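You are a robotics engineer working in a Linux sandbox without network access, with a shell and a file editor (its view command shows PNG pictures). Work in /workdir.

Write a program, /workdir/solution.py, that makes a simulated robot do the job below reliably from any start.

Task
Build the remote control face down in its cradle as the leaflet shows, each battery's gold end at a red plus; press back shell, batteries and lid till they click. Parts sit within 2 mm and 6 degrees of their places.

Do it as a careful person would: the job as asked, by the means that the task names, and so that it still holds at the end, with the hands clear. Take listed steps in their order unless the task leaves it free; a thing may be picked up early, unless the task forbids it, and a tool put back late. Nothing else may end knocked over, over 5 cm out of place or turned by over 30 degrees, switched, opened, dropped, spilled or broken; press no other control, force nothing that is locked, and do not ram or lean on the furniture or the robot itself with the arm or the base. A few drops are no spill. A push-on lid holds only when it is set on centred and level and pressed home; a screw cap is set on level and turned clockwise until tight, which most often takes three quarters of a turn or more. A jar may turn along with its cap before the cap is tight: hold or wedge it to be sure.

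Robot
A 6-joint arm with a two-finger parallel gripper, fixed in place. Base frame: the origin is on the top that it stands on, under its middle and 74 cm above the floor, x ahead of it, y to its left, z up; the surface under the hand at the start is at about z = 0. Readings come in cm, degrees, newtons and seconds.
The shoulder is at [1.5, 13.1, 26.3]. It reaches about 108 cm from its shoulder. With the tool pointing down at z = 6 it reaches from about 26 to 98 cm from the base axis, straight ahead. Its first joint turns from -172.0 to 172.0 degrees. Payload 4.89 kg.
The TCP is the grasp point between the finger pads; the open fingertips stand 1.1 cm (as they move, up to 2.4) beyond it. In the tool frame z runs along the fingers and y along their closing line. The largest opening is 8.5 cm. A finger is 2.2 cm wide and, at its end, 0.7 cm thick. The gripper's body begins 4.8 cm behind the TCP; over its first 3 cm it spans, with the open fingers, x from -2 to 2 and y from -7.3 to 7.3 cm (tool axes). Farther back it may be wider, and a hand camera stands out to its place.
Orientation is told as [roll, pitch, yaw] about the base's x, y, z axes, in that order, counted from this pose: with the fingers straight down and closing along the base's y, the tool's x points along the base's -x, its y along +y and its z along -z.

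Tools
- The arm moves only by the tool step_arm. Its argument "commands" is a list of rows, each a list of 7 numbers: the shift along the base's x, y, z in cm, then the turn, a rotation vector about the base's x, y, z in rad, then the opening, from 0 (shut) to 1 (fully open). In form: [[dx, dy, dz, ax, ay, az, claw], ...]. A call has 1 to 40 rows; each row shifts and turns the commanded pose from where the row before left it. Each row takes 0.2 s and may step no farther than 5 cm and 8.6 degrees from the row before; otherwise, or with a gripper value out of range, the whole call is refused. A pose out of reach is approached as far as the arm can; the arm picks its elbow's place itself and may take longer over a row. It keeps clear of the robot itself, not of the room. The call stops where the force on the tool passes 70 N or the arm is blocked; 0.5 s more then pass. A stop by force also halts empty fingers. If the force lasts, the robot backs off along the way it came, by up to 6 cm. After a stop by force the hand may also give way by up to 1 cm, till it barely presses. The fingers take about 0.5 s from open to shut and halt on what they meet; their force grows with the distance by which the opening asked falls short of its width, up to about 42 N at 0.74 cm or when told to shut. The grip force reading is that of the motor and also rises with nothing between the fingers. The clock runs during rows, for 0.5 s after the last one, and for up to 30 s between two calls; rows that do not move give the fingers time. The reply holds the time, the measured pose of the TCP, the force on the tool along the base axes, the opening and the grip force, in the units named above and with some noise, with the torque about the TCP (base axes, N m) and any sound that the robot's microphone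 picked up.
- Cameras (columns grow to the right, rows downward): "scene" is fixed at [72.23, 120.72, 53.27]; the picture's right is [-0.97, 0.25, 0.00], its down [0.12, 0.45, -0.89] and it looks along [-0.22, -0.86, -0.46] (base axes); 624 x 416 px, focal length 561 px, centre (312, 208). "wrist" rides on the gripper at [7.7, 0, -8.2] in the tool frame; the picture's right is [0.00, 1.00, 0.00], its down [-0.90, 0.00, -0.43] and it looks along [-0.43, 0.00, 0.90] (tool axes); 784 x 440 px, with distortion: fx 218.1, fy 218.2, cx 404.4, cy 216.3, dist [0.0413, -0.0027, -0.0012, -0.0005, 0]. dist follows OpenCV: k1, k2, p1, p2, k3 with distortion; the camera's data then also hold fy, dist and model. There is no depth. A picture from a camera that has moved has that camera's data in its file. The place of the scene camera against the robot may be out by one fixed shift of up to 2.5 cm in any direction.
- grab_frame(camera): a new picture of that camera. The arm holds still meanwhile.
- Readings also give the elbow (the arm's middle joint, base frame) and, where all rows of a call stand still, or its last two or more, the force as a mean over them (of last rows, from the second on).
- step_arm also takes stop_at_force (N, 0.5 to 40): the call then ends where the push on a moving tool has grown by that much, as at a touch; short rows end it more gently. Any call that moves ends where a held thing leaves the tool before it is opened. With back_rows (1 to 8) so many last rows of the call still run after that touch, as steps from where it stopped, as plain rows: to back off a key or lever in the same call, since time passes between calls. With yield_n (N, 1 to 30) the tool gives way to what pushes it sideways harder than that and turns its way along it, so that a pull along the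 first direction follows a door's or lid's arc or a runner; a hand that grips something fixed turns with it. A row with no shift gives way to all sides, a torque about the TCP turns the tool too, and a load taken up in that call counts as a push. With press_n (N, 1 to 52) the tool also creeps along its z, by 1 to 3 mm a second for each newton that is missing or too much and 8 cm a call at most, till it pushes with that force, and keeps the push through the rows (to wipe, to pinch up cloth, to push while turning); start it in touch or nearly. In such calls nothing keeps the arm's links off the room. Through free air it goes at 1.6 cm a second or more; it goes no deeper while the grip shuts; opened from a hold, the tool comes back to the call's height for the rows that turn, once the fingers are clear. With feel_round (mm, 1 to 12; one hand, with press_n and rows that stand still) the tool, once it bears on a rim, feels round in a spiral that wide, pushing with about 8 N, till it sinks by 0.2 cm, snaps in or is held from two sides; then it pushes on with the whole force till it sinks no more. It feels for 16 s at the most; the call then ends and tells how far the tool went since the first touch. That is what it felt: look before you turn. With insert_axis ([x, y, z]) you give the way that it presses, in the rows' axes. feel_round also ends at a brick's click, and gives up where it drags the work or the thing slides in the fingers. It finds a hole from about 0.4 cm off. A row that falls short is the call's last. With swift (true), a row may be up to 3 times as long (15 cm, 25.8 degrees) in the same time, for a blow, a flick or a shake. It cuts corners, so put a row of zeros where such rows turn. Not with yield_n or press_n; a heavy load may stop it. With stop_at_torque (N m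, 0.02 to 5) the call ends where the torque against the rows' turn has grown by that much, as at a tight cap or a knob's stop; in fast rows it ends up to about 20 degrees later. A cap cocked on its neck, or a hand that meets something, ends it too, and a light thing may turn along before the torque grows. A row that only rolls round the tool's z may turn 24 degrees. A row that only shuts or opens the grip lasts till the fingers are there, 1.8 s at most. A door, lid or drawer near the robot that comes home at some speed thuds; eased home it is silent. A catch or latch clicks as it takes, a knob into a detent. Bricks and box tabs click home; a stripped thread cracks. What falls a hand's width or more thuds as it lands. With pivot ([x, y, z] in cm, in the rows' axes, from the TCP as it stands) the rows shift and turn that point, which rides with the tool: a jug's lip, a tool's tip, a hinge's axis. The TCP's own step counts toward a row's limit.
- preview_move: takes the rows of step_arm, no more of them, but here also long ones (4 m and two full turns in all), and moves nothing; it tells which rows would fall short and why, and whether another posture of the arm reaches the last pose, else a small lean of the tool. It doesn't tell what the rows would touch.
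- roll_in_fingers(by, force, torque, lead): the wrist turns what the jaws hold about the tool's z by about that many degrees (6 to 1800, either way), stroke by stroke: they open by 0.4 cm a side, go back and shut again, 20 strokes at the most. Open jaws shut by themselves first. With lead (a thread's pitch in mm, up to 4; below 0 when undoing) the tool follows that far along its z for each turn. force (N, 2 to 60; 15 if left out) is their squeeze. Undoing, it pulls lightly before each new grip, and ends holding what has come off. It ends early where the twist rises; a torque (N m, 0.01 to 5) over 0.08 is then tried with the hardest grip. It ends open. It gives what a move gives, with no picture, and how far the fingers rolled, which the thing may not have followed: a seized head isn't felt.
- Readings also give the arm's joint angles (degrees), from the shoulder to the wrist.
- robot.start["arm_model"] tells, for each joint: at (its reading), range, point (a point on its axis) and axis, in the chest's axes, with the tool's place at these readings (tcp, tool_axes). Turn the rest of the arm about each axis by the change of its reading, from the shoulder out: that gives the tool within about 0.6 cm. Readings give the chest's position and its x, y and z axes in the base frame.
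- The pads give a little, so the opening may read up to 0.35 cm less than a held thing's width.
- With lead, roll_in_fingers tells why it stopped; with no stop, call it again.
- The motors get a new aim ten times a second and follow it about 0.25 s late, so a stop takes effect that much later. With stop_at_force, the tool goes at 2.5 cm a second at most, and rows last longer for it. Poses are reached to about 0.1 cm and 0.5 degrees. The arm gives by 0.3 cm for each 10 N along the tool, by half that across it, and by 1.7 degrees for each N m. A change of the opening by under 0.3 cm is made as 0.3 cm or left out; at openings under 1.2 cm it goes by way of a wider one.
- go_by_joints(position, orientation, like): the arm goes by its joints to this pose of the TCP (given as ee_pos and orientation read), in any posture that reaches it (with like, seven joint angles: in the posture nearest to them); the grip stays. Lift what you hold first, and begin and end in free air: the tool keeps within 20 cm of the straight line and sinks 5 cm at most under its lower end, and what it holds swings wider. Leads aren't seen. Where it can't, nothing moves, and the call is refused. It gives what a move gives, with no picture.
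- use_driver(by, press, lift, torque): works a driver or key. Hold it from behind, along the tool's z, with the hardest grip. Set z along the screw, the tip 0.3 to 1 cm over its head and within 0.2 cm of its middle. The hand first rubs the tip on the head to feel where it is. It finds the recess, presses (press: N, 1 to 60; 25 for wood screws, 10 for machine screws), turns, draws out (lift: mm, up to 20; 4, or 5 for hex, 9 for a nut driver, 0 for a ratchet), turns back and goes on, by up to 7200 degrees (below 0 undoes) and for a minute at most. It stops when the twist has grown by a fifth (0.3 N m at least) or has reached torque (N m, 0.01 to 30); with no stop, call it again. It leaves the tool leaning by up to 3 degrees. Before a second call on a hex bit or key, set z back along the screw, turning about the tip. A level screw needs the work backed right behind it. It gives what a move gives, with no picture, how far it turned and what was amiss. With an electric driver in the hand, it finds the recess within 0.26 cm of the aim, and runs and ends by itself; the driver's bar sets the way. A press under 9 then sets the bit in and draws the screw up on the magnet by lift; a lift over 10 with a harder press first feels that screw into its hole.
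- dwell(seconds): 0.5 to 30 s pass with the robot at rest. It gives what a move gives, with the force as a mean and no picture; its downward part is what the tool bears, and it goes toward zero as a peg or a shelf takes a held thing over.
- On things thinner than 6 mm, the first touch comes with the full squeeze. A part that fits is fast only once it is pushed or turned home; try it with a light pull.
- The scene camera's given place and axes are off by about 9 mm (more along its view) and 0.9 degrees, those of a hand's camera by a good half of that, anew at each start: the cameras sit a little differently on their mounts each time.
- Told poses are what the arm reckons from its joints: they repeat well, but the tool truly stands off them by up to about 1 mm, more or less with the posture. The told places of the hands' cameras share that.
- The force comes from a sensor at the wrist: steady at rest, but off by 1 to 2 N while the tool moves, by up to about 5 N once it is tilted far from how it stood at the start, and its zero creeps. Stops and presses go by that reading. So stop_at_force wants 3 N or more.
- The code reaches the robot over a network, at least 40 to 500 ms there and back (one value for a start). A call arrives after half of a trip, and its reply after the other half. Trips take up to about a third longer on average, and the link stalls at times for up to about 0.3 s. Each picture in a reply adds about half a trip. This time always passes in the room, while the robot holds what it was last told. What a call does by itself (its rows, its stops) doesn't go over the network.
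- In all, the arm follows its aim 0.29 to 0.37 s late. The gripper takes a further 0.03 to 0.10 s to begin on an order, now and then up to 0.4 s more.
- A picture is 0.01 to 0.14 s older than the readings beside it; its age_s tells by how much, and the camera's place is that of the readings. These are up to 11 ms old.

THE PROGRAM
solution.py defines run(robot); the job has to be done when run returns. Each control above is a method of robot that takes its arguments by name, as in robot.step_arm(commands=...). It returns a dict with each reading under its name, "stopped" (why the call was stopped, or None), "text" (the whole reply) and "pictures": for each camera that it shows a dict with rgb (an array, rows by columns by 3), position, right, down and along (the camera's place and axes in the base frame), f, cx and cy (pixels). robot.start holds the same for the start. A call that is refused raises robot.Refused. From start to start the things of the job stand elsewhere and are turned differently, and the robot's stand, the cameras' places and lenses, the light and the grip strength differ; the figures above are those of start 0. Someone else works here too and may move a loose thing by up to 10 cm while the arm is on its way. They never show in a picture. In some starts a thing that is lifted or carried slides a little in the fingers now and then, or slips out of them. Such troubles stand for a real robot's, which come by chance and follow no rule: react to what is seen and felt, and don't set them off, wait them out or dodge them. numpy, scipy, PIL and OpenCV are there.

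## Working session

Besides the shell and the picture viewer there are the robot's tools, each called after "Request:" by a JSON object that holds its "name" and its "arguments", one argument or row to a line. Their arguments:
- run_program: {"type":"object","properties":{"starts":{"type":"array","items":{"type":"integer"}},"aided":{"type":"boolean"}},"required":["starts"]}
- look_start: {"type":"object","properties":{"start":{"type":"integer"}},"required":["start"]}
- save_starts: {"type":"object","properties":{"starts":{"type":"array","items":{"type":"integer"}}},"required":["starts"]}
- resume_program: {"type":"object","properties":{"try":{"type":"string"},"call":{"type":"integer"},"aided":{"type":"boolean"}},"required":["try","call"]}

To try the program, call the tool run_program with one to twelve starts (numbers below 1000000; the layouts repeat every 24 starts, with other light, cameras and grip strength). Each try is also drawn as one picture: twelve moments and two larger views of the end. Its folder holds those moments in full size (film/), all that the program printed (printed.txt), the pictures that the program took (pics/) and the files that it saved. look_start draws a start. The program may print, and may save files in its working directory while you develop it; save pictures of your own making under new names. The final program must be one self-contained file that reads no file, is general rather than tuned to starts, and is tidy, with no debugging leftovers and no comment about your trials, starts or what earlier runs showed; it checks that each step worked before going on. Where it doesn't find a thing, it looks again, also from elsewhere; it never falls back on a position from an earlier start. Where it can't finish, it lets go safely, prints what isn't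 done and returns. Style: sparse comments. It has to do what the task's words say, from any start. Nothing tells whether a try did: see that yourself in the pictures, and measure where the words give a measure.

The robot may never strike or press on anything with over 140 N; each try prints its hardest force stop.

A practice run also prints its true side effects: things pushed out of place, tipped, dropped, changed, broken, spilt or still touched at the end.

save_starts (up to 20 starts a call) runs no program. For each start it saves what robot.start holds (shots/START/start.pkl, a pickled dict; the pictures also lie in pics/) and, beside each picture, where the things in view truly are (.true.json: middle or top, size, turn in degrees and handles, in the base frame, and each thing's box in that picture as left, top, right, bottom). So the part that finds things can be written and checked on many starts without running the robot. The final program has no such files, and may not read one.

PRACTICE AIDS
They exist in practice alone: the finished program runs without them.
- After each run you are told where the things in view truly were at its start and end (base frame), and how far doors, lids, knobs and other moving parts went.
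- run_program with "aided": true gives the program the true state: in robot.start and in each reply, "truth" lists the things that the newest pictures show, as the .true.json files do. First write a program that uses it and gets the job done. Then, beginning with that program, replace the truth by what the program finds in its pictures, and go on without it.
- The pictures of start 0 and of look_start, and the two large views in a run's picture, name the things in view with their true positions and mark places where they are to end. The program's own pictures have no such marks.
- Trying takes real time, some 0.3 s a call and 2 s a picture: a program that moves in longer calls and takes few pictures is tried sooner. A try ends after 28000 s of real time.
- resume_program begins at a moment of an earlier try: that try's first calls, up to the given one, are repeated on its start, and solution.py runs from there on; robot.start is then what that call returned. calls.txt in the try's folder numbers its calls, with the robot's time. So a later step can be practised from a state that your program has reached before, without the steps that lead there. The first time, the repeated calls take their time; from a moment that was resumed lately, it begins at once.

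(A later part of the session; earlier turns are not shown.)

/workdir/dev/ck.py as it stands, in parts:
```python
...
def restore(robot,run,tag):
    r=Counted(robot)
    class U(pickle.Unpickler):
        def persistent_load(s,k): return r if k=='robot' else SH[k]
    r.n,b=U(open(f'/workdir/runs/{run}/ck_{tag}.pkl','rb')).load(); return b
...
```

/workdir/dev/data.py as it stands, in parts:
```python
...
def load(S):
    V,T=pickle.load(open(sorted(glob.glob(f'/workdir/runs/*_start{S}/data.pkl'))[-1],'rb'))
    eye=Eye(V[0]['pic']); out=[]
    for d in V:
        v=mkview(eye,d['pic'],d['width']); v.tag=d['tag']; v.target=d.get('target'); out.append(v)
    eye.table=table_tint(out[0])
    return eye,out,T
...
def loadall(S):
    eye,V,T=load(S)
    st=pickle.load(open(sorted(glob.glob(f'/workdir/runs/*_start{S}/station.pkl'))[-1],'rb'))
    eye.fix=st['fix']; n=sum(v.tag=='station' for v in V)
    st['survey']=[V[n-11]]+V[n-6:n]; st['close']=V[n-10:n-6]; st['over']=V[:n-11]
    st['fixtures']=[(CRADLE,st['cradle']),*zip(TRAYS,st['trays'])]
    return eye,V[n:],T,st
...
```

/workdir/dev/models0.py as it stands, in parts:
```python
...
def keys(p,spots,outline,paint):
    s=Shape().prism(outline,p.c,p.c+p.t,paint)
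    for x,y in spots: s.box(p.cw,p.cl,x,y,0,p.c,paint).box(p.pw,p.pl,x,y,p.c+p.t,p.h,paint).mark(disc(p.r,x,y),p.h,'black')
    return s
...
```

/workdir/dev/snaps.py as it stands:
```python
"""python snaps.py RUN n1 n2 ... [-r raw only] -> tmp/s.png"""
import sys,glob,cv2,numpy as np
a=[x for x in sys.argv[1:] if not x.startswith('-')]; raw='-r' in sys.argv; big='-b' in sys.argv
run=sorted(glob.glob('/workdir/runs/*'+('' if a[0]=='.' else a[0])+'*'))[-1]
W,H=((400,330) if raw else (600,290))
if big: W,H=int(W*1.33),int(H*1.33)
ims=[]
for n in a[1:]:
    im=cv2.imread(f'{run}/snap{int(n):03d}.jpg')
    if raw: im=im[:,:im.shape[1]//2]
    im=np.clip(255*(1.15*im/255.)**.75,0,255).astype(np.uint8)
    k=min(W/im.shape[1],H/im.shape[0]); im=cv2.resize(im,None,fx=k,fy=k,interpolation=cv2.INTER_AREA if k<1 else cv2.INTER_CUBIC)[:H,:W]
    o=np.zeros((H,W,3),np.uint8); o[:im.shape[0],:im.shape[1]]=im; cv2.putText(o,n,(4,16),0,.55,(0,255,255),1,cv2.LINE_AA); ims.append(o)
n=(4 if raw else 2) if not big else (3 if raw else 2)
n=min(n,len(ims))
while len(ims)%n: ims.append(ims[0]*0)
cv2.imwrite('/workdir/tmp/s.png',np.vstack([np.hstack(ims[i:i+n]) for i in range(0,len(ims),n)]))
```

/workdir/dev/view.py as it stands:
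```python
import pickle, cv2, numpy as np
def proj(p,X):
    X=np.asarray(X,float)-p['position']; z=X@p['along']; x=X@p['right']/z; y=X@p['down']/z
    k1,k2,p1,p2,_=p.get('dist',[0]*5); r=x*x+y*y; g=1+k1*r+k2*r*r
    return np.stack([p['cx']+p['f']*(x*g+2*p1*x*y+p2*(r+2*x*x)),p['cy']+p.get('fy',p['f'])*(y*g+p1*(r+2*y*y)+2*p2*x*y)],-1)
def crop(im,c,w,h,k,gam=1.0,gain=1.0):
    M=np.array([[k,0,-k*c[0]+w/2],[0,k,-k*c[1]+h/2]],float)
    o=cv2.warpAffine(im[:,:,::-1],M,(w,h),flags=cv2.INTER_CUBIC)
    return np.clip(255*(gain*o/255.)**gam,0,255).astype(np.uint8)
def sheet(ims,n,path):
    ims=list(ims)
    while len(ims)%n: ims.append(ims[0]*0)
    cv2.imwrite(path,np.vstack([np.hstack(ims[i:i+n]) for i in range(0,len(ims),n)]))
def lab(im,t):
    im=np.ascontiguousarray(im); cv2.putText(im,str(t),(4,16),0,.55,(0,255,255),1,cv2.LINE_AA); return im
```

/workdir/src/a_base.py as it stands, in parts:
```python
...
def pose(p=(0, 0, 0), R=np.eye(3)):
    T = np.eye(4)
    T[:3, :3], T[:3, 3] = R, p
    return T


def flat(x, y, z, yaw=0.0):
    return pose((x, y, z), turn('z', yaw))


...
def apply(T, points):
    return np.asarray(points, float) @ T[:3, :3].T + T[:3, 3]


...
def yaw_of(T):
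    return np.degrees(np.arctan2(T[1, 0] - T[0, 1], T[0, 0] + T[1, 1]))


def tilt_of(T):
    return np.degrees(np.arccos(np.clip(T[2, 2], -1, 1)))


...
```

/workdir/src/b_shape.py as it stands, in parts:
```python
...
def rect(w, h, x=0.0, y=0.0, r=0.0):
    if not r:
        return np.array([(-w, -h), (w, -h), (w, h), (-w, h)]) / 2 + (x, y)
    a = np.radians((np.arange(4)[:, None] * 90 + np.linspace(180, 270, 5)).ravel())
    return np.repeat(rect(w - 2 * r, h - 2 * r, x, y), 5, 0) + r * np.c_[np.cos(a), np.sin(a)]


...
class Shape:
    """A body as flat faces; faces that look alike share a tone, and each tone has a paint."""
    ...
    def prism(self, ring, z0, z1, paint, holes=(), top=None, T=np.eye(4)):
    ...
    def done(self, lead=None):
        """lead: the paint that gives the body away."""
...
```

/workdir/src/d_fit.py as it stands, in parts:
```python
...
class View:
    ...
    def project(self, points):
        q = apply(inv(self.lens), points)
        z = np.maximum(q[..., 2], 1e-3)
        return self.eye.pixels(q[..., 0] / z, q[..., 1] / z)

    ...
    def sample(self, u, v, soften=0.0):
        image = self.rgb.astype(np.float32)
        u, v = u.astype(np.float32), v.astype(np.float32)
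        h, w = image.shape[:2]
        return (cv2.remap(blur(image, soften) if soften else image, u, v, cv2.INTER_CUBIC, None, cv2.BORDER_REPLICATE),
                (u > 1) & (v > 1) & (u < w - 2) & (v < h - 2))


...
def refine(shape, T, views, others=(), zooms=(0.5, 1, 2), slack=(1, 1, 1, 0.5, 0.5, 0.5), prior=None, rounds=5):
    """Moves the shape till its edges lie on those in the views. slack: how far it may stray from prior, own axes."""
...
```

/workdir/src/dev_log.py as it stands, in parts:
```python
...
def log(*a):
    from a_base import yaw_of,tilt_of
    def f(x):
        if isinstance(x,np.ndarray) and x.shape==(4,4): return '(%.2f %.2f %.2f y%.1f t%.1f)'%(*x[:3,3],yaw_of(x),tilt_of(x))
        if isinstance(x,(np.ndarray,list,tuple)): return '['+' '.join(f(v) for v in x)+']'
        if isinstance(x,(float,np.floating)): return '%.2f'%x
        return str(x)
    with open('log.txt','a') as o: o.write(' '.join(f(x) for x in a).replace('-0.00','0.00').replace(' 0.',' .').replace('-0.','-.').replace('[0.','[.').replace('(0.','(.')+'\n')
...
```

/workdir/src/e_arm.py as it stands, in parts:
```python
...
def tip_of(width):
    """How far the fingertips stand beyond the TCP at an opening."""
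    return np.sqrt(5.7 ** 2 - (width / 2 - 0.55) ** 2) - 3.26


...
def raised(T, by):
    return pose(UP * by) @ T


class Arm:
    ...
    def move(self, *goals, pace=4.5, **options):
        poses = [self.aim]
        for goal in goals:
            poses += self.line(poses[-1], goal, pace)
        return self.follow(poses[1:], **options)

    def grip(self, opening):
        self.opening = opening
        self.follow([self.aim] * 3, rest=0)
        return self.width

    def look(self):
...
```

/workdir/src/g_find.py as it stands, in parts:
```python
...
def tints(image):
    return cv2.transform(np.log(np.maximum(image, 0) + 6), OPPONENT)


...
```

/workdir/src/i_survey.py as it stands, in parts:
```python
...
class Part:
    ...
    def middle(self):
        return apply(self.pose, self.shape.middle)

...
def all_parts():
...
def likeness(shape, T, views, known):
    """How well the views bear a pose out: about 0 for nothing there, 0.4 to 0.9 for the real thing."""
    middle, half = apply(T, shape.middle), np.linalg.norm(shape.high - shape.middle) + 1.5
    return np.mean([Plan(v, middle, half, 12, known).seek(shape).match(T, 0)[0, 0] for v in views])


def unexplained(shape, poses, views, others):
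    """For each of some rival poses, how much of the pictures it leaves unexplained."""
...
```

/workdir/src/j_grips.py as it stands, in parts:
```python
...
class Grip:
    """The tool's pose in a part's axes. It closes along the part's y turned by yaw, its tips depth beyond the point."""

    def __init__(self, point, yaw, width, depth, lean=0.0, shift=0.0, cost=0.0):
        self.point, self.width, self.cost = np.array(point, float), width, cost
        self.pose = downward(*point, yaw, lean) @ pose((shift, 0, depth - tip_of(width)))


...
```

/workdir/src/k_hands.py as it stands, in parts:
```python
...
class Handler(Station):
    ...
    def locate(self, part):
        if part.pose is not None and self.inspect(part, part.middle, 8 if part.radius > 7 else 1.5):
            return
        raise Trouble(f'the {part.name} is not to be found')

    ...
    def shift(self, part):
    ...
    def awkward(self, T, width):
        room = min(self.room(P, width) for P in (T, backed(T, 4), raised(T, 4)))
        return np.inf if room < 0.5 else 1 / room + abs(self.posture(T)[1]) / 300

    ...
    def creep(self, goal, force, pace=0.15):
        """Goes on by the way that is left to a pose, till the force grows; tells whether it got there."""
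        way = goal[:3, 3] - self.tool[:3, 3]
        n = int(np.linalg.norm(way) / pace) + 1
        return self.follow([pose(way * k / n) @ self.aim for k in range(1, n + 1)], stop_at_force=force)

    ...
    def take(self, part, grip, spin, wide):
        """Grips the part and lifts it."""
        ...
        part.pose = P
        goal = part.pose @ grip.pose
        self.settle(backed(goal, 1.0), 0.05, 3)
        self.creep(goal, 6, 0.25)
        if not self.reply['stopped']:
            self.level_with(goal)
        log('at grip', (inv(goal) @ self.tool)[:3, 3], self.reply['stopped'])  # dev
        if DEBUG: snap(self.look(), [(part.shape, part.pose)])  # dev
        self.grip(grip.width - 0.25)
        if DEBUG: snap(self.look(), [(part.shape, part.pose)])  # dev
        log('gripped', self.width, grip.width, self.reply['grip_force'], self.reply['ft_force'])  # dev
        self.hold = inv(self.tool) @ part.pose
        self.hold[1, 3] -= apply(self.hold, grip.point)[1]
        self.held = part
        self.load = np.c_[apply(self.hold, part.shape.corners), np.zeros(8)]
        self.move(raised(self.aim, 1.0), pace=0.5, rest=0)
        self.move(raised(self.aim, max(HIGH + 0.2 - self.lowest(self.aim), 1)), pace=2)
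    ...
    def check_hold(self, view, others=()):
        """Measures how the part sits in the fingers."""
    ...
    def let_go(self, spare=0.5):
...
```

View /workdir/tmp/s.png

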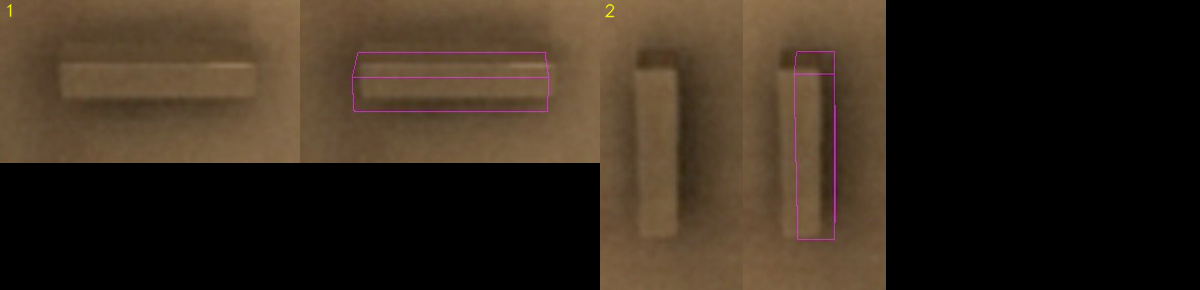

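```bash
cd /workdir
python - <<'E'
s=open('src/k_hands.py').read()
s=s.replace("self.grip(grip.width - 0.25)","self.grip(grip.width - grip.squeeze)")
open('src/k_hands.py','w').write(s)
s=open('src/j_grips.py').read()
s=s.replace("shift=0.0, cost=0.0):\n        self.point, self.width, self.cost = np.array(point, float), width, cost","shift=0.0, cost=0.0, squeeze=0.25):\n        self.point, self.width, self.cost, self.squeeze = np.array(point, float), width, cost, squeeze")
open('src/j_grips.py','w').write(s)
E
cat > solution.py <<'E'
import sys; sys.path[:0]=['/workdir/src','/workdir/dev']
from ck import *
def run(robot):
    b=restore(robot,'021_start24','rocker')
    for name,L,P in (('rocker',3.7,3.175),('power key',1.7,1.22)):
        part=b.parts[name]; b.opening=FULL; b.locate(part)
        if name=='power key': b.shift(part); b.opening=FULL; b.locate(part)
        for z,w,depth,sq,off in ((FLANGE,L,.33,.25,.45),(FLANGE,L,.33,.12,.45),(FLANGE,L,.33,.8,.45),(FLANGE,L,.45,.25,.45),(FLANGE,L,.25,.25,.45),(PAD,P,.22,.25,.45),(PAD,P,.22,.12,.45)):
            log('---',name,z,depth,sq)
            g=min([Grip((off,0,z),y,w,depth,squeeze=sq) for y in (0,180)],key=lambda g:b.awkward(part.pose@g.pose,w))
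            try:
                b.take(part,g,0,w+.9)
            except Trouble as e:
                log(e); b.opening=FULL; b.locate(part); continue
            up=b.aim; b.move(pose((-8,0,0))@up,up); b.check_hold(b.look()); log('w',b.width,b.reply['grip_force'])
            T=part.pose@g.pose; b.move(raised(T,.6),pace=1.5); b.creep(raised(T,.03),4); P0=part.pose; b.let_go(.7); part.pose=P0
E
```

```text
(no output)
```

Request:
{"name": "resume_program", "arguments": {
  "try": "021_start24",
  "call": 163,
  "aided": true
}}

```text
start 24: the program ran to its end; ended at 633 s after 367 calls; force stops 0; side effects: none; picture: runs/026_start24/film.png
truly, at the start (base frame, cm): front shell middle [54.9, 52.3, 0.6], turned 115.0 degrees; display frame middle [75.5, 41.1, 1.7], turned -138.0 degrees; display middle [70.2, 46.4, 1.7], turned -133.0 degrees; key mat middle [49.6, -0.7, 0.4], turned -86.0 degrees; temperature rocker middle [45.6, 42.7, 0.4], turned -23.0 degrees; power key middle [86.7, 50.7, 0.4], turned 141.0 degrees; infrared window middle [29.1, 20.0, 0.6], turned 19.0 degrees; circuit board middle [50.6, 15.6, 2.1], turned -144.0 degrees; back shell middle [74.5, 57.9, 0.8], turned -119.0 degrees; black battery middle [40.7, 15.6, 1.5], turned 28.0 degrees; black battery middle [34.6, 29.8, 0.5], turned 65.0 degrees; battery lid middle [44.3, 7.2, 1.7], turned -142.0 degrees; parts board middle [44.7, 14.8, 0.8], turned -142.0 degrees; remote control leaflet middle [76.6, 12.1, 13.3], turned -129.0 degrees; clogged filter middle [29.3, 5.4, 0.8], turned -45.0 degrees; black thumb nut middle [19.4, -2.4, 5.0], turned -135.0 degrees
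truly, at the end (base frame, cm):
```

```bash
cd /workdir; dev/L | grep -v settle
```

```text
inspect rocker .67 (45.58 42.75 -.01 y-22.2 t0.3)
--- rocker .55 .33 .25
take rocker .65 (45.52 42.77 .12 y-22.1 t0.0) .15 .28
at grip [-.02 -.02 .01] None
gripped 3.48 3.70 .10 [.20 .00 .50]
hold -.31 [-.24 -2.15 .41] [-.03 -.17 .00] # 1
hold -.32 [-.84 .77 1.09] [-.07 -.08 .00] # 2
w 3.48 .10
--- rocker .55 .33 .12
take rocker .66 (45.69 42.76 .03 y-21.8 t0.0) .19 .32
at grip [.05 .01 -.02] None
gripped 3.68 3.70 2.80 [-.10 .40 -.50]
hold .58 [-.22 2.16 -.26] [.03 .00 -.02] # 3
hold .56 [-.37 -.61 -.25] [.02 .01 -.06] # 4
w 3.68 2.80
--- rocker .55 .33 .80
take rocker .63 (45.58 42.77 .06 y-22.0 t0.0) .11 .23
at grip [.00 -.03 -.02] None
gripped 3.16 3.70 18.10 [-1.60 -1.40 5.40]
hold .49 [-.29 2.97 -.51] [.06 -.01 -.02] # 5
hold .49 [-.74 3.60 -.72] [.03 .03 .08] # 6
w 3.16 17.70
--- rocker .55 .45 .25
take rocker .66 (45.53 42.80 .06 y-21.7 t0.0) .06 .28
at grip [-.02 .00 .00] None
gripped 3.64 3.70 12.00 [-.20 -.70 .40]
hold .57 [-.27 4.88 -.54] [.07 -.01 -.02] # 7
hold .56 [-.93 1.56 -.26] [.03 .03 -.01] # 8
w 3.64 11.60
--- rocker .55 .25 .25
take rocker .65 (45.50 42.79 .06 y-21.2 t0.0) .02 .59
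at grip [-.05 -.01 -.02] None
gripped 3.48 3.70 .00 [-.60 .20 3.10]
hold -.33 [-.30 2.94 2.11] [.10 -.01 .00] # 9
hold -.32 [-.10 2.38 1.38] [.04 .04 .00] # 10
w 3.48 .10
--- rocker .80 .22 .25
take rocker .66 (45.49 42.80 .09 y-21.0 t0.0) .04 .14
at grip [.05 -.01 -.07] None
gripped 3.00 3.17 .30 [-.10 -.30 .90]
hold -.29 [.06 2.98 1.73] [.00 .12 .00] # 11
hold -.26 [.28 2.03 -3.47] [.05 .06 .00] # 12
w 2.96 .20
--- rocker .80 .22 .12
take rocker .65 (45.49 42.78 .06 y-21.0 t0.0) .03 .05
at grip [-.02 .03 -.01] None
gripped 3.08 3.17 .50 [-.30 -.40 2.20]
hold -.27 [-.14 1.36 1.24] [.09 .05 .00] # 13
hold -.29 [.58 1.71 -5.23] [.01 .01 -.01] # 14
w 3.08 .10
inspect power key .87 (86.72 50.86 -.02 y-38.8 t1.0)
shift 1.79 [(86.93 51.19 2.77 y42.3 t169.4) (34.74 49.15 2.83 y54.7 t170.0) (34.51 48.82 .05 y-35.3 t0.0)]
take power key .81 (86.61 50.81 .14 y-39.5 t0.0) .20 1.20
at grip [.03 .03 .01] None
gripped 1.44 1.44 9.30 [-.80 .00 .70]
hold .27 [.65 .93 -.10] [.10 .00 -.08] # 15
inspect power key .84 (34.54 48.94 .00 y-35.2 t1.1)
--- power key .55 .33 .25
take power key .85 (34.52 48.98 .09 y-35.0 t0.0) .11 1.10
at grip [-.02 .06 -.02] None
gripped 1.44 1.70 .00 [-.90 -.50 -.30]
hold -.33 [.06 -.09 -.02] [.14 -.03 .00] # 16
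hold -.33 [.20 .66 .86] [.01 .10 .00] # 17
w 1.44 .10
--- power key .55 .33 .12
take power key .71 (34.25 48.58 .11 y-35.3 t13.8) .48 13.79
at grip [.00 .01 .00] None
gripped 1.68 1.70 5.00 [-.10 .00 -.70]
hold .20 [-.23 1.19 2.71] [.03 -.09 -.01] # 18
hold .20 [-.06 .08 -.07] [.01 .03 .00] # 19
w 1.68 5.30
--- power key .55 .33 .80
take power key .68 (34.29 48.73 .12 y-34.2 t12.3) .15 7.62
at grip [-.03 .00 .03] None
gripped 1.72 1.70 35.50 [.10 .00 -.10]
hold .21 [.31 6.11 -3.27] [.01 .06 -.02] # 20
hold .21 [.05 1.66 -.28] [.00 -.03 -.01] # 21
w 1.68 35.60
--- power key .55 .45 .25
take power key .66 (34.37 48.74 .10 y-33.7 t13.6) .09 3.63
at grip [-.04 -.03 .01] None
gripped 1.68 1.70 14.80 [-.70 -.60 1.90]
hold .19 [-.05 .79 -.40] [-.02 -.02 -.04] # 22
hold .22 [-.50 8.55 -1.41] [.05 .06 .03] # 23
w 1.68 15.40
--- power key .55 .25 .25
take power key .70 (34.29 48.72 .02 y-34.1 t11.6) .12 4.55
at grip [-.01 -.05 -.02] None
gripped 1.68 1.70 8.50 [-.40 -.70 -1.40]
hold .17 [-.57 -1.81 2.33] [-.01 -.08 -.05] # 24
hold .19 [.11 1.31 .01] [.04 .01 -.04] # 25
w 1.68 8.50
--- power key .80 .22 .25
take power key .70 (34.34 48.75 .04 y-32.7 t13.3) .07 5.33
at grip [-.06 .07 -.01] None
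gripped 1.24 1.22 19.30 [-.60 .00 -.50]
hold .09 [.10 2.74 .44] [-.03 .00 -.03] # 26
hold .09 [.01 -1.37 .20] [.02 .00 -.07] # 27
w 1.24 19.20
--- power key .80 .22 .12
take power key .68 (34.22 48.80 .08 y-34.5 t12.3) .14 4.47
at grip [.09 .03 .01] None
gripped 1.20 1.22 4.80 [-.50 -.50 -.40]
hold .08 [-.52 5.98 3.51] [.03 .06 .00] # 28
hold .08 [.13 -.57 -.37] [.02 -.02 -.04] # 29
w 1.20 4.70
```

```bash
cd /workdir
python - <<'E'
import pickle,glob,numpy as np
for S in range(24,48):
    f=sorted(glob.glob(f'/workdir/runs/*_start{S}/data.pkl'))[-1]
    V,T=pickle.load(open(f,'rb'))
    if S==24: print(type(T), list(T.items())[:2] if isinstance(T,dict) else T[:2], V[0].keys())
    first={};last={}
    for v in V:
        for t in v['reply'].get('truth',[]) if isinstance(v.get('reply'),dict) else []:
            k=t['name']
            if k in('black battery','parts board') or 'batter' in k and 'lid' not in k: continue
            first.setdefault(k,t); last[k]=t
    for k in first:
        if np.linalg.norm(np.subtract(first[k]['centre'],last[k]['centre']))>.5: print(S,k,first[k]['centre'],first[k]['yaw'],first[k]['tilt'],last[k]['centre'],last[k]['yaw'],last[k]['tilt'])
E
cat dev/collect.py | head -50
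```

```text
<class 'list'> [{'name': 'front shell', 'centre': [54.9, 52.3, 0.6], 'size': [5.5, 16.2, 1.2], 'yaw': 115.0, 'tilt': 0, 'foot_top_z': [0.0, 1.2]}, {'name': 'display frame', 'centre': [75.5, 41.1, 1.7], 'size': [4.4, 4.0, 0.4], 'yaw': -138.0, 'tilt': 0, 'foot_top_z': [1.5, 1.9]}] dict_keys(['tag', 'pic', 'width', 'target'])
import sys; sys.path[:0]=['/workdir/src']
from h_station import *
import pickle
np.set_printoptions(precision=2,suppress=True,linewidth=200)
def collect(robot):
    V=[]; truth={}
    def note(r):
        for t in r['truth']: truth[t['name'],tuple(np.round(t['centre'][:2]))]=t
    class R:
        start=robot.start
        def __getattr__(s,k): return getattr(robot,k)
        def grab_frame(s,**k):
            r=robot.grab_frame(**k); note(r); n=len(V)
            V.append(dict(tag=s.tag or 'station',pic=r['pictures']['wrist'],width=a.width,target=s.target)); return r
        tag=None; target=None
    r=R(); a=Station(r); note(robot.start)
    try:
        a.find_station(); C=a.cradle; yaw=yaw_of(C)
        names=('front shell','display frame','display','key mat','temperature rocker','power key','infrared window','circuit board','back shell','black battery','battery lid')
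        parts=[t for t in truth.values() if t['name'] in names]
        parts.sort(key=lambda t:apply(inv(C),t['centre'])[0],reverse=True)
        for t in parts:
            c=np.array(t['centre']); big='shell' in t['name']; r.tag=t['name']; r.target=c
            for b,s in ((2.5,-5.5),(2.5,5.5),(9,0)):
                try: a.look_at(c,yaw+90,b,s,15 if big else 12.5)
                except Trouble as e: print(t['name'],c,e)
    finally:
        pickle.dump((V,list(truth.values())),open('data.pkl','wb'))
        pickle.dump(dict(fix=a.eye.fix,cradle=a.cradle,trays=a.trays,leaflets=a.leaflets),open('station.pkl','wb'))
```

```bash
cd /workdir; python - <<'E'
import pickle,glob,numpy as np,collections
for f in sorted(glob.glob(f'/workdir/runs/01[0-4]_start*/data.pkl')):
    V,T=pickle.load(open(f,'rb'))
    d=collections.defaultdict(list)
    for t in T: d[t['name']].append(t)
    for k,ts in d.items():
        n=2 if k in('black battery','parts board') else 1
        u=[]
        for t in ts:
            if all(np.linalg.norm(np.subtract(t['centre'],q['centre']))>1 for q in u): u.append(t)
        if len(u)>n and k in ('front shell','display frame','display','key mat','temperature rocker','power key','infrared window','circuit board','back shell','black battery','battery lid','clogged filter'): print(f[14:25],k,[(t['centre'],t['yaw'],t['tilt']) for t in u])
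E
```

```text
013_start30 black battery [([39.2, 8.9, 1.3], 141.0, 124), ([35.3, 1.0, 0.5], -124.0, 0), ([41.4, 11.0, 1.3], 140.0, 156)]
013_start31 black battery [([36.3, 12.1, 1.3], -61.0, 35), ([37.6, -8.9, 0.5], -38.0, 0), ([32.3, 7.6, 1.3], 133.0, 156)]
013_start32 infrared window [([33.9, 1.7, 0.6], 86.0, 0), ([36.7, -3.0, 0.6], 88.0, 0)]
013_start39 key mat [([43.1, 35.6, 0.4], -32.0, 0), ([34.4, 34.3, 0.4], -28.0, 0)]
014_start41 back shell [([85.8, 47.3, 0.8], -119.0, 0), ([90.1, 43.9, 0.8], -119.0, 0)]
```

```bash
cd /workdir; export OMP_NUM_THREADS=1 OPENBLAS_NUM_THREADS=1; cat dev/t_pin.py; python - <<'E'
import sys; sys.path[:0]=['/workdir/src','/workdir/dev']
import pickle,numpy as np
d=pickle.load(open('/workdir/tmp/pin24.pkl','rb')); print(type(d), (list(d.items()) if isinstance(d,dict) else d)[:1])
E
```

```text
from data import *
from i_survey import *
import sys
TN={'filter':'clogged filter','rocker':'temperature rocker','first battery':'black battery','second battery':'black battery'}
only=sys.argv[1].split(',')
for S in map(int,sys.argv[2:]):
    eye,V,T,st=loadall(S); base=st['fixtures']+[(LEAFLET,L) for L in st['leaflets']]; out=[]; t0=time.time()
    parts=all_parts(); res={}
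    for n,P in pickle.load(open(f'/workdir/tmp/sight{S}.pkl','rb')).items(): parts[n].pose=P
    for n,p in parts.items():
        if n=='filter' or p.pose is None or (only!=['all'] and not any(o in n for o in only)): continue
        t=min([t for t in T if t['name']==TN.get(n,n)],key=lambda t:np.linalg.norm(p.middle-t['centre']))
        vs=[v for v in V if v.tag==t['name'] and np.linalg.norm(v.target-t['centre'])<1][:3]
        if not vs: out.append(n+' noviews'); continue
        known=base+[(q.shape,q.pose) for q in parts.values() if q is not p and q.pose is not None and not (n=='front shell' and q.name=='back shell')]
        sc,P=pin_down(p,p.middle,vs,known,8 if 'shell' in n else 1.5); p.pose=P; res[n]=(P,sc,p.rivals,t)
        d=p.middle-t['centre']; bat='ttery' in n and 'lid' not in n
        dy=0 if bat else wrap(yaw_of(P)-t['yaw']); dt=0 if bat else tilt_of(P)-t['tilt']
        if p.twofold: dy=wrap(2*dy)/2
        bad=np.abs(d).max()>.22 or (abs(dy)>2.5 and t['tilt']<20) or abs(dt)>3 or sc<.3
        if bad: out.append('%s %.2f d%s y%.0f t%.0f/%d'%(n,sc,np.round(d,1),dy,tilt_of(P),t['tilt']))
    if only==['all']: pickle.dump(res,open(f'/workdir/tmp/pin{S}.pkl','wb'))
    print(S,' | '.join(out).replace('0.','.'),'%.0fs'%(time.time()-t0),flush=True)
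<class 'dict'> [('circuit board', (array([[-8.10363727e-01,  5.85925353e-01,  1.45268686e-03,
         5.06593885e+01],
       [-5.85926339e-01, -8.10364245e-01, -3.41022742e-04,
         1.55939684e+01],
       [ 9.77391619e-04, -1.12751995e-03,  9.99998887e-01,
         1.52881503e+00],
       [ 0.00000000e+00,  0.00000000e+00,  0.00000000e+00,
         1.00000000e+00]]), np.float32(0.8312833), [(np.float32(0.8312833), np.float64(0.4341246684392293), array([[-8.10363727e-01,  5.85925353e-01,  1.45268686e-03,
         5.06593885e+01],
       [-5.85926339e-01, -8.10364245e-01, -3.41022742e-04,
         1.55939684e+01],
       [ 9.77391619e-04, -1.12751995e-03,  9.99998887e-01,
         1.52881503e+00],
       [ 0.00000000e+00,  0.00000000e+00,  0.00000000e+00,
         1.00000000e+00]])), (np.float32(0.5960285), np.float64(0.49518067638079327), array([[ 8.10220303e-01, -5.86123967e-01,  1.32486816e-03,
         5.06562761e+01],
       [ 5.86124668e-01,  8.10220858e-01, -1.83421414e-04,
         1.55967738e+01],
       [-9.65928131e-04,  9.25149665e-04,  9.99999106e-01,
         1.52485560e+00],
       [ 0.00000000e+00,  0.00000000e+00,  0.00000000e+00,
         1.00000000e+00]]))], {'name': 'circuit board', 'centre': [50.6, 15.6, 2.1], 'size': [4.6, 10.9, 1.0], 'yaw': -144.0, 'tilt': 0, 'foot_top_z': [1.6, 2.6]}))]
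```

```bash
cd /workdir; export OMP_NUM_THREADS=1 OPENBLAS_NUM_THREADS=1; python - <<'E'
import sys; sys.path[:0]=['/workdir/src','/workdir/dev']
from data import *
from i_survey import *
import collections
parts=all_parts(); E=collections.defaultdict(list)
Z0={'circuit board':1.6,'battery lid':1.6,'display':1.5,'display frame':1.5}
for S in range(24,48):
    d=pickle.load(open(f'/workdir/tmp/pin{S}.pkl','rb')); e={}
    for n,(P,sc,_,t) in d.items():
        if t['tilt']==0 and tilt_of(P)<4 or 'st batt' in n or 'nd batt' in n:
            z0=Z0.get(n,t['foot_top_z'][0]); 
            if n.endswith('battery'):
                if t['centre'][2]!=.5: continue
                z0=.51
            zz=apply(P,parts[n].shape.middle)[2]-parts[n].shape.middle[2]
            e[n]=zz-z0
    m=np.median(list(e.values()))
    for n in e: E[n].append(e[n]-m)
    print('%.2f'%m,end=' ')
print()
for n,v in E.items(): print(n,len(v),'%.3f %.3f'%(np.median(v),np.std(v)))
# polarity
for S in range(24,48):
    eye,V,T,st=loadall(S); P=pickle.load(open(f'/workdir/tmp/pin{S}.pkl','rb'))['back shell'][0]
    vs=[v for v in V if v.tag=='back shell'][:2]; out=[]
    pts=apply(P,[(x,BAY+y,.36) for x in(-.71,.71) for y in(-1.45,1.45)])
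    r=0
    for v in vs:
        u,w=v.project(pts); c,_=v.sample(u[None],w[None],1.0); r=r+tints(c)[0,:,2]/2
    print(S,np.round(r,2),end='; ')
E
```

```text
-0.05 -0.05 -0.10 -0.17 -0.06 -0.13 -0.04 -0.12 -0.10 -0.08 -0.08 -0.11 -0.11 -0.07 0.17 -0.07 -0.09 -0.09 -0.08 -0.07 -0.11 -0.07 -0.05 -0.07 
circuit board 24 -0.018 0.017
battery lid 24 0.032 0.023
front shell 13 -0.020 0.022
back shell 24 0.041 0.048
display 23 0.057 0.025
display frame 24 -0.054 0.031
key mat 20 -0.039 0.022
rocker 20 -0.023 0.036
power key 18 -0.009 0.023
infrared window 22 0.040 0.053
second battery 12 0.005 0.032
first battery 17 0.001 0.057
24 [-0.41 -0.02 -0.02 -0.42]; 25 [-0.41 -0.02 -0.01 -0.36]; 26 [-0.35  0.01  0.01 -0.35]; 27 [-0.15 -0.01 -0.01 -0.33]; 28 [-0.34 -0.03 -0.03 -0.37]; 29 [-0.32 -0.03 -0.01 -0.38]; 30 [-0.02 -0.01 -0.01 -0.01]; 31 [-0.33  0.01  0.   -0.39]; 32 [-0.47 -0.01  0.   -0.43]; 33 [-0.4  -0.02 -0.01 -0.42]; 34 [-0.15 -0.04 -0.03 -0.22]; 35 [-0.47 -0.   -0.01 -0.41]; 36 [-0.41 -0.03 -0.02 -0.4 ]; 37 [-0.4  -0.02 -0.02 -0.41]; 38 [-0.36  0.01  0.02 -0.33]; 39 [-0.35 -0.03 -0.03 -0.41]; 40 [-0.4   0.   -0.02 -0.45]; 41 [-0.35 -0.03 -0.04 -0.44]; 42 [-0.2  -0.16 -0.01 -0.5 ]; 43 [-0.43  0.02  0.02 -0.42]; 44 [-0.44 -0.02 -0.02 -0.02]; 45 [-0.39 -0.03 -0.02 -0.39]; 46 [-0.38 -0.03 -0.03 -0.46]; 47 [-0.37 -0.02 -0.02 -0.37]; 
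```

```bash
cd /workdir; export OMP_NUM_THREADS=1 OPENBLAS_NUM_THREADS=1; cat > dev/t_fr.py <<'E'
from data import *
from i_survey import *
def fr(b0,b1,r0,H,bev):
    s=Shape().prism(rect(4.36,4.0),b0,b1,'black',[rect(3.55,3.07)]).prism(rect(4.36,4.0),b1,H,'black',[rect(3.96,3.6)],top=rect(4.36-2*bev,4-2*bev))
    return s.done()
C={'old':FRAME,'a':fr(0,.05,0,.36,0),'b':fr(0,.12,0,.3,0),'c':fr(0.05,.12,0,.3,0),'d':fr(0,.06,0,.28,0),'e':fr(0,.12,0,.38,.08)}
R={k:[] for k in C}
for S in range(24,48,2):
    eye,V,T,st=loadall(S); d=pickle.load(open(f'/workdir/tmp/pin{S}.pkl','rb'))
    z0=(d['circuit board'][0][2,3]-1.6+.018+d['display'][0][2,3]-1.557)/2+1.5
    P=d['display frame'][0]; vs=[v for v in V if v.tag=='display frame'][:3]; oth=st['fixtures']
    Q=[refine(s,flat(*P[:3,3],yaw_of(P)),vs,oth,(1,2),(1,1,1,1e-4,1e-4,1)) for s in C.values()]
    for (k,s),q in zip(C.items(),Q):
        u=unexplained(s,[q,P],vs,oth)[0]
        one=[refine(s,q,[v],oth,(2,),(1,1,1e-4,1e-4,1e-4,1)) for v in vs]
        R[k].append((q[2,3]-z0,u,np.mean([gap(o,q)[0] for o in one]),likeness(s,q,vs,oth)))
for k in C: print(k,np.round(np.mean(R[k],0),3).tolist(),np.round(np.std(R[k],0)[0],3))
E
cd dev; python t_fr.py
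```

```text
old [-0.043, 0.781, 0.025, 0.594] 0.04
a [-0.002, 0.789, 0.022, 0.61] 0.039
b [0.019, 0.791, 0.025, 0.633] 0.038
c [0.009, 0.798, 0.022, 0.652] 0.038
d [0.042, 0.788, 0.022, 0.64] 0.038
e [0.07, 0.789, 0.027, 0.648] 0.036
```

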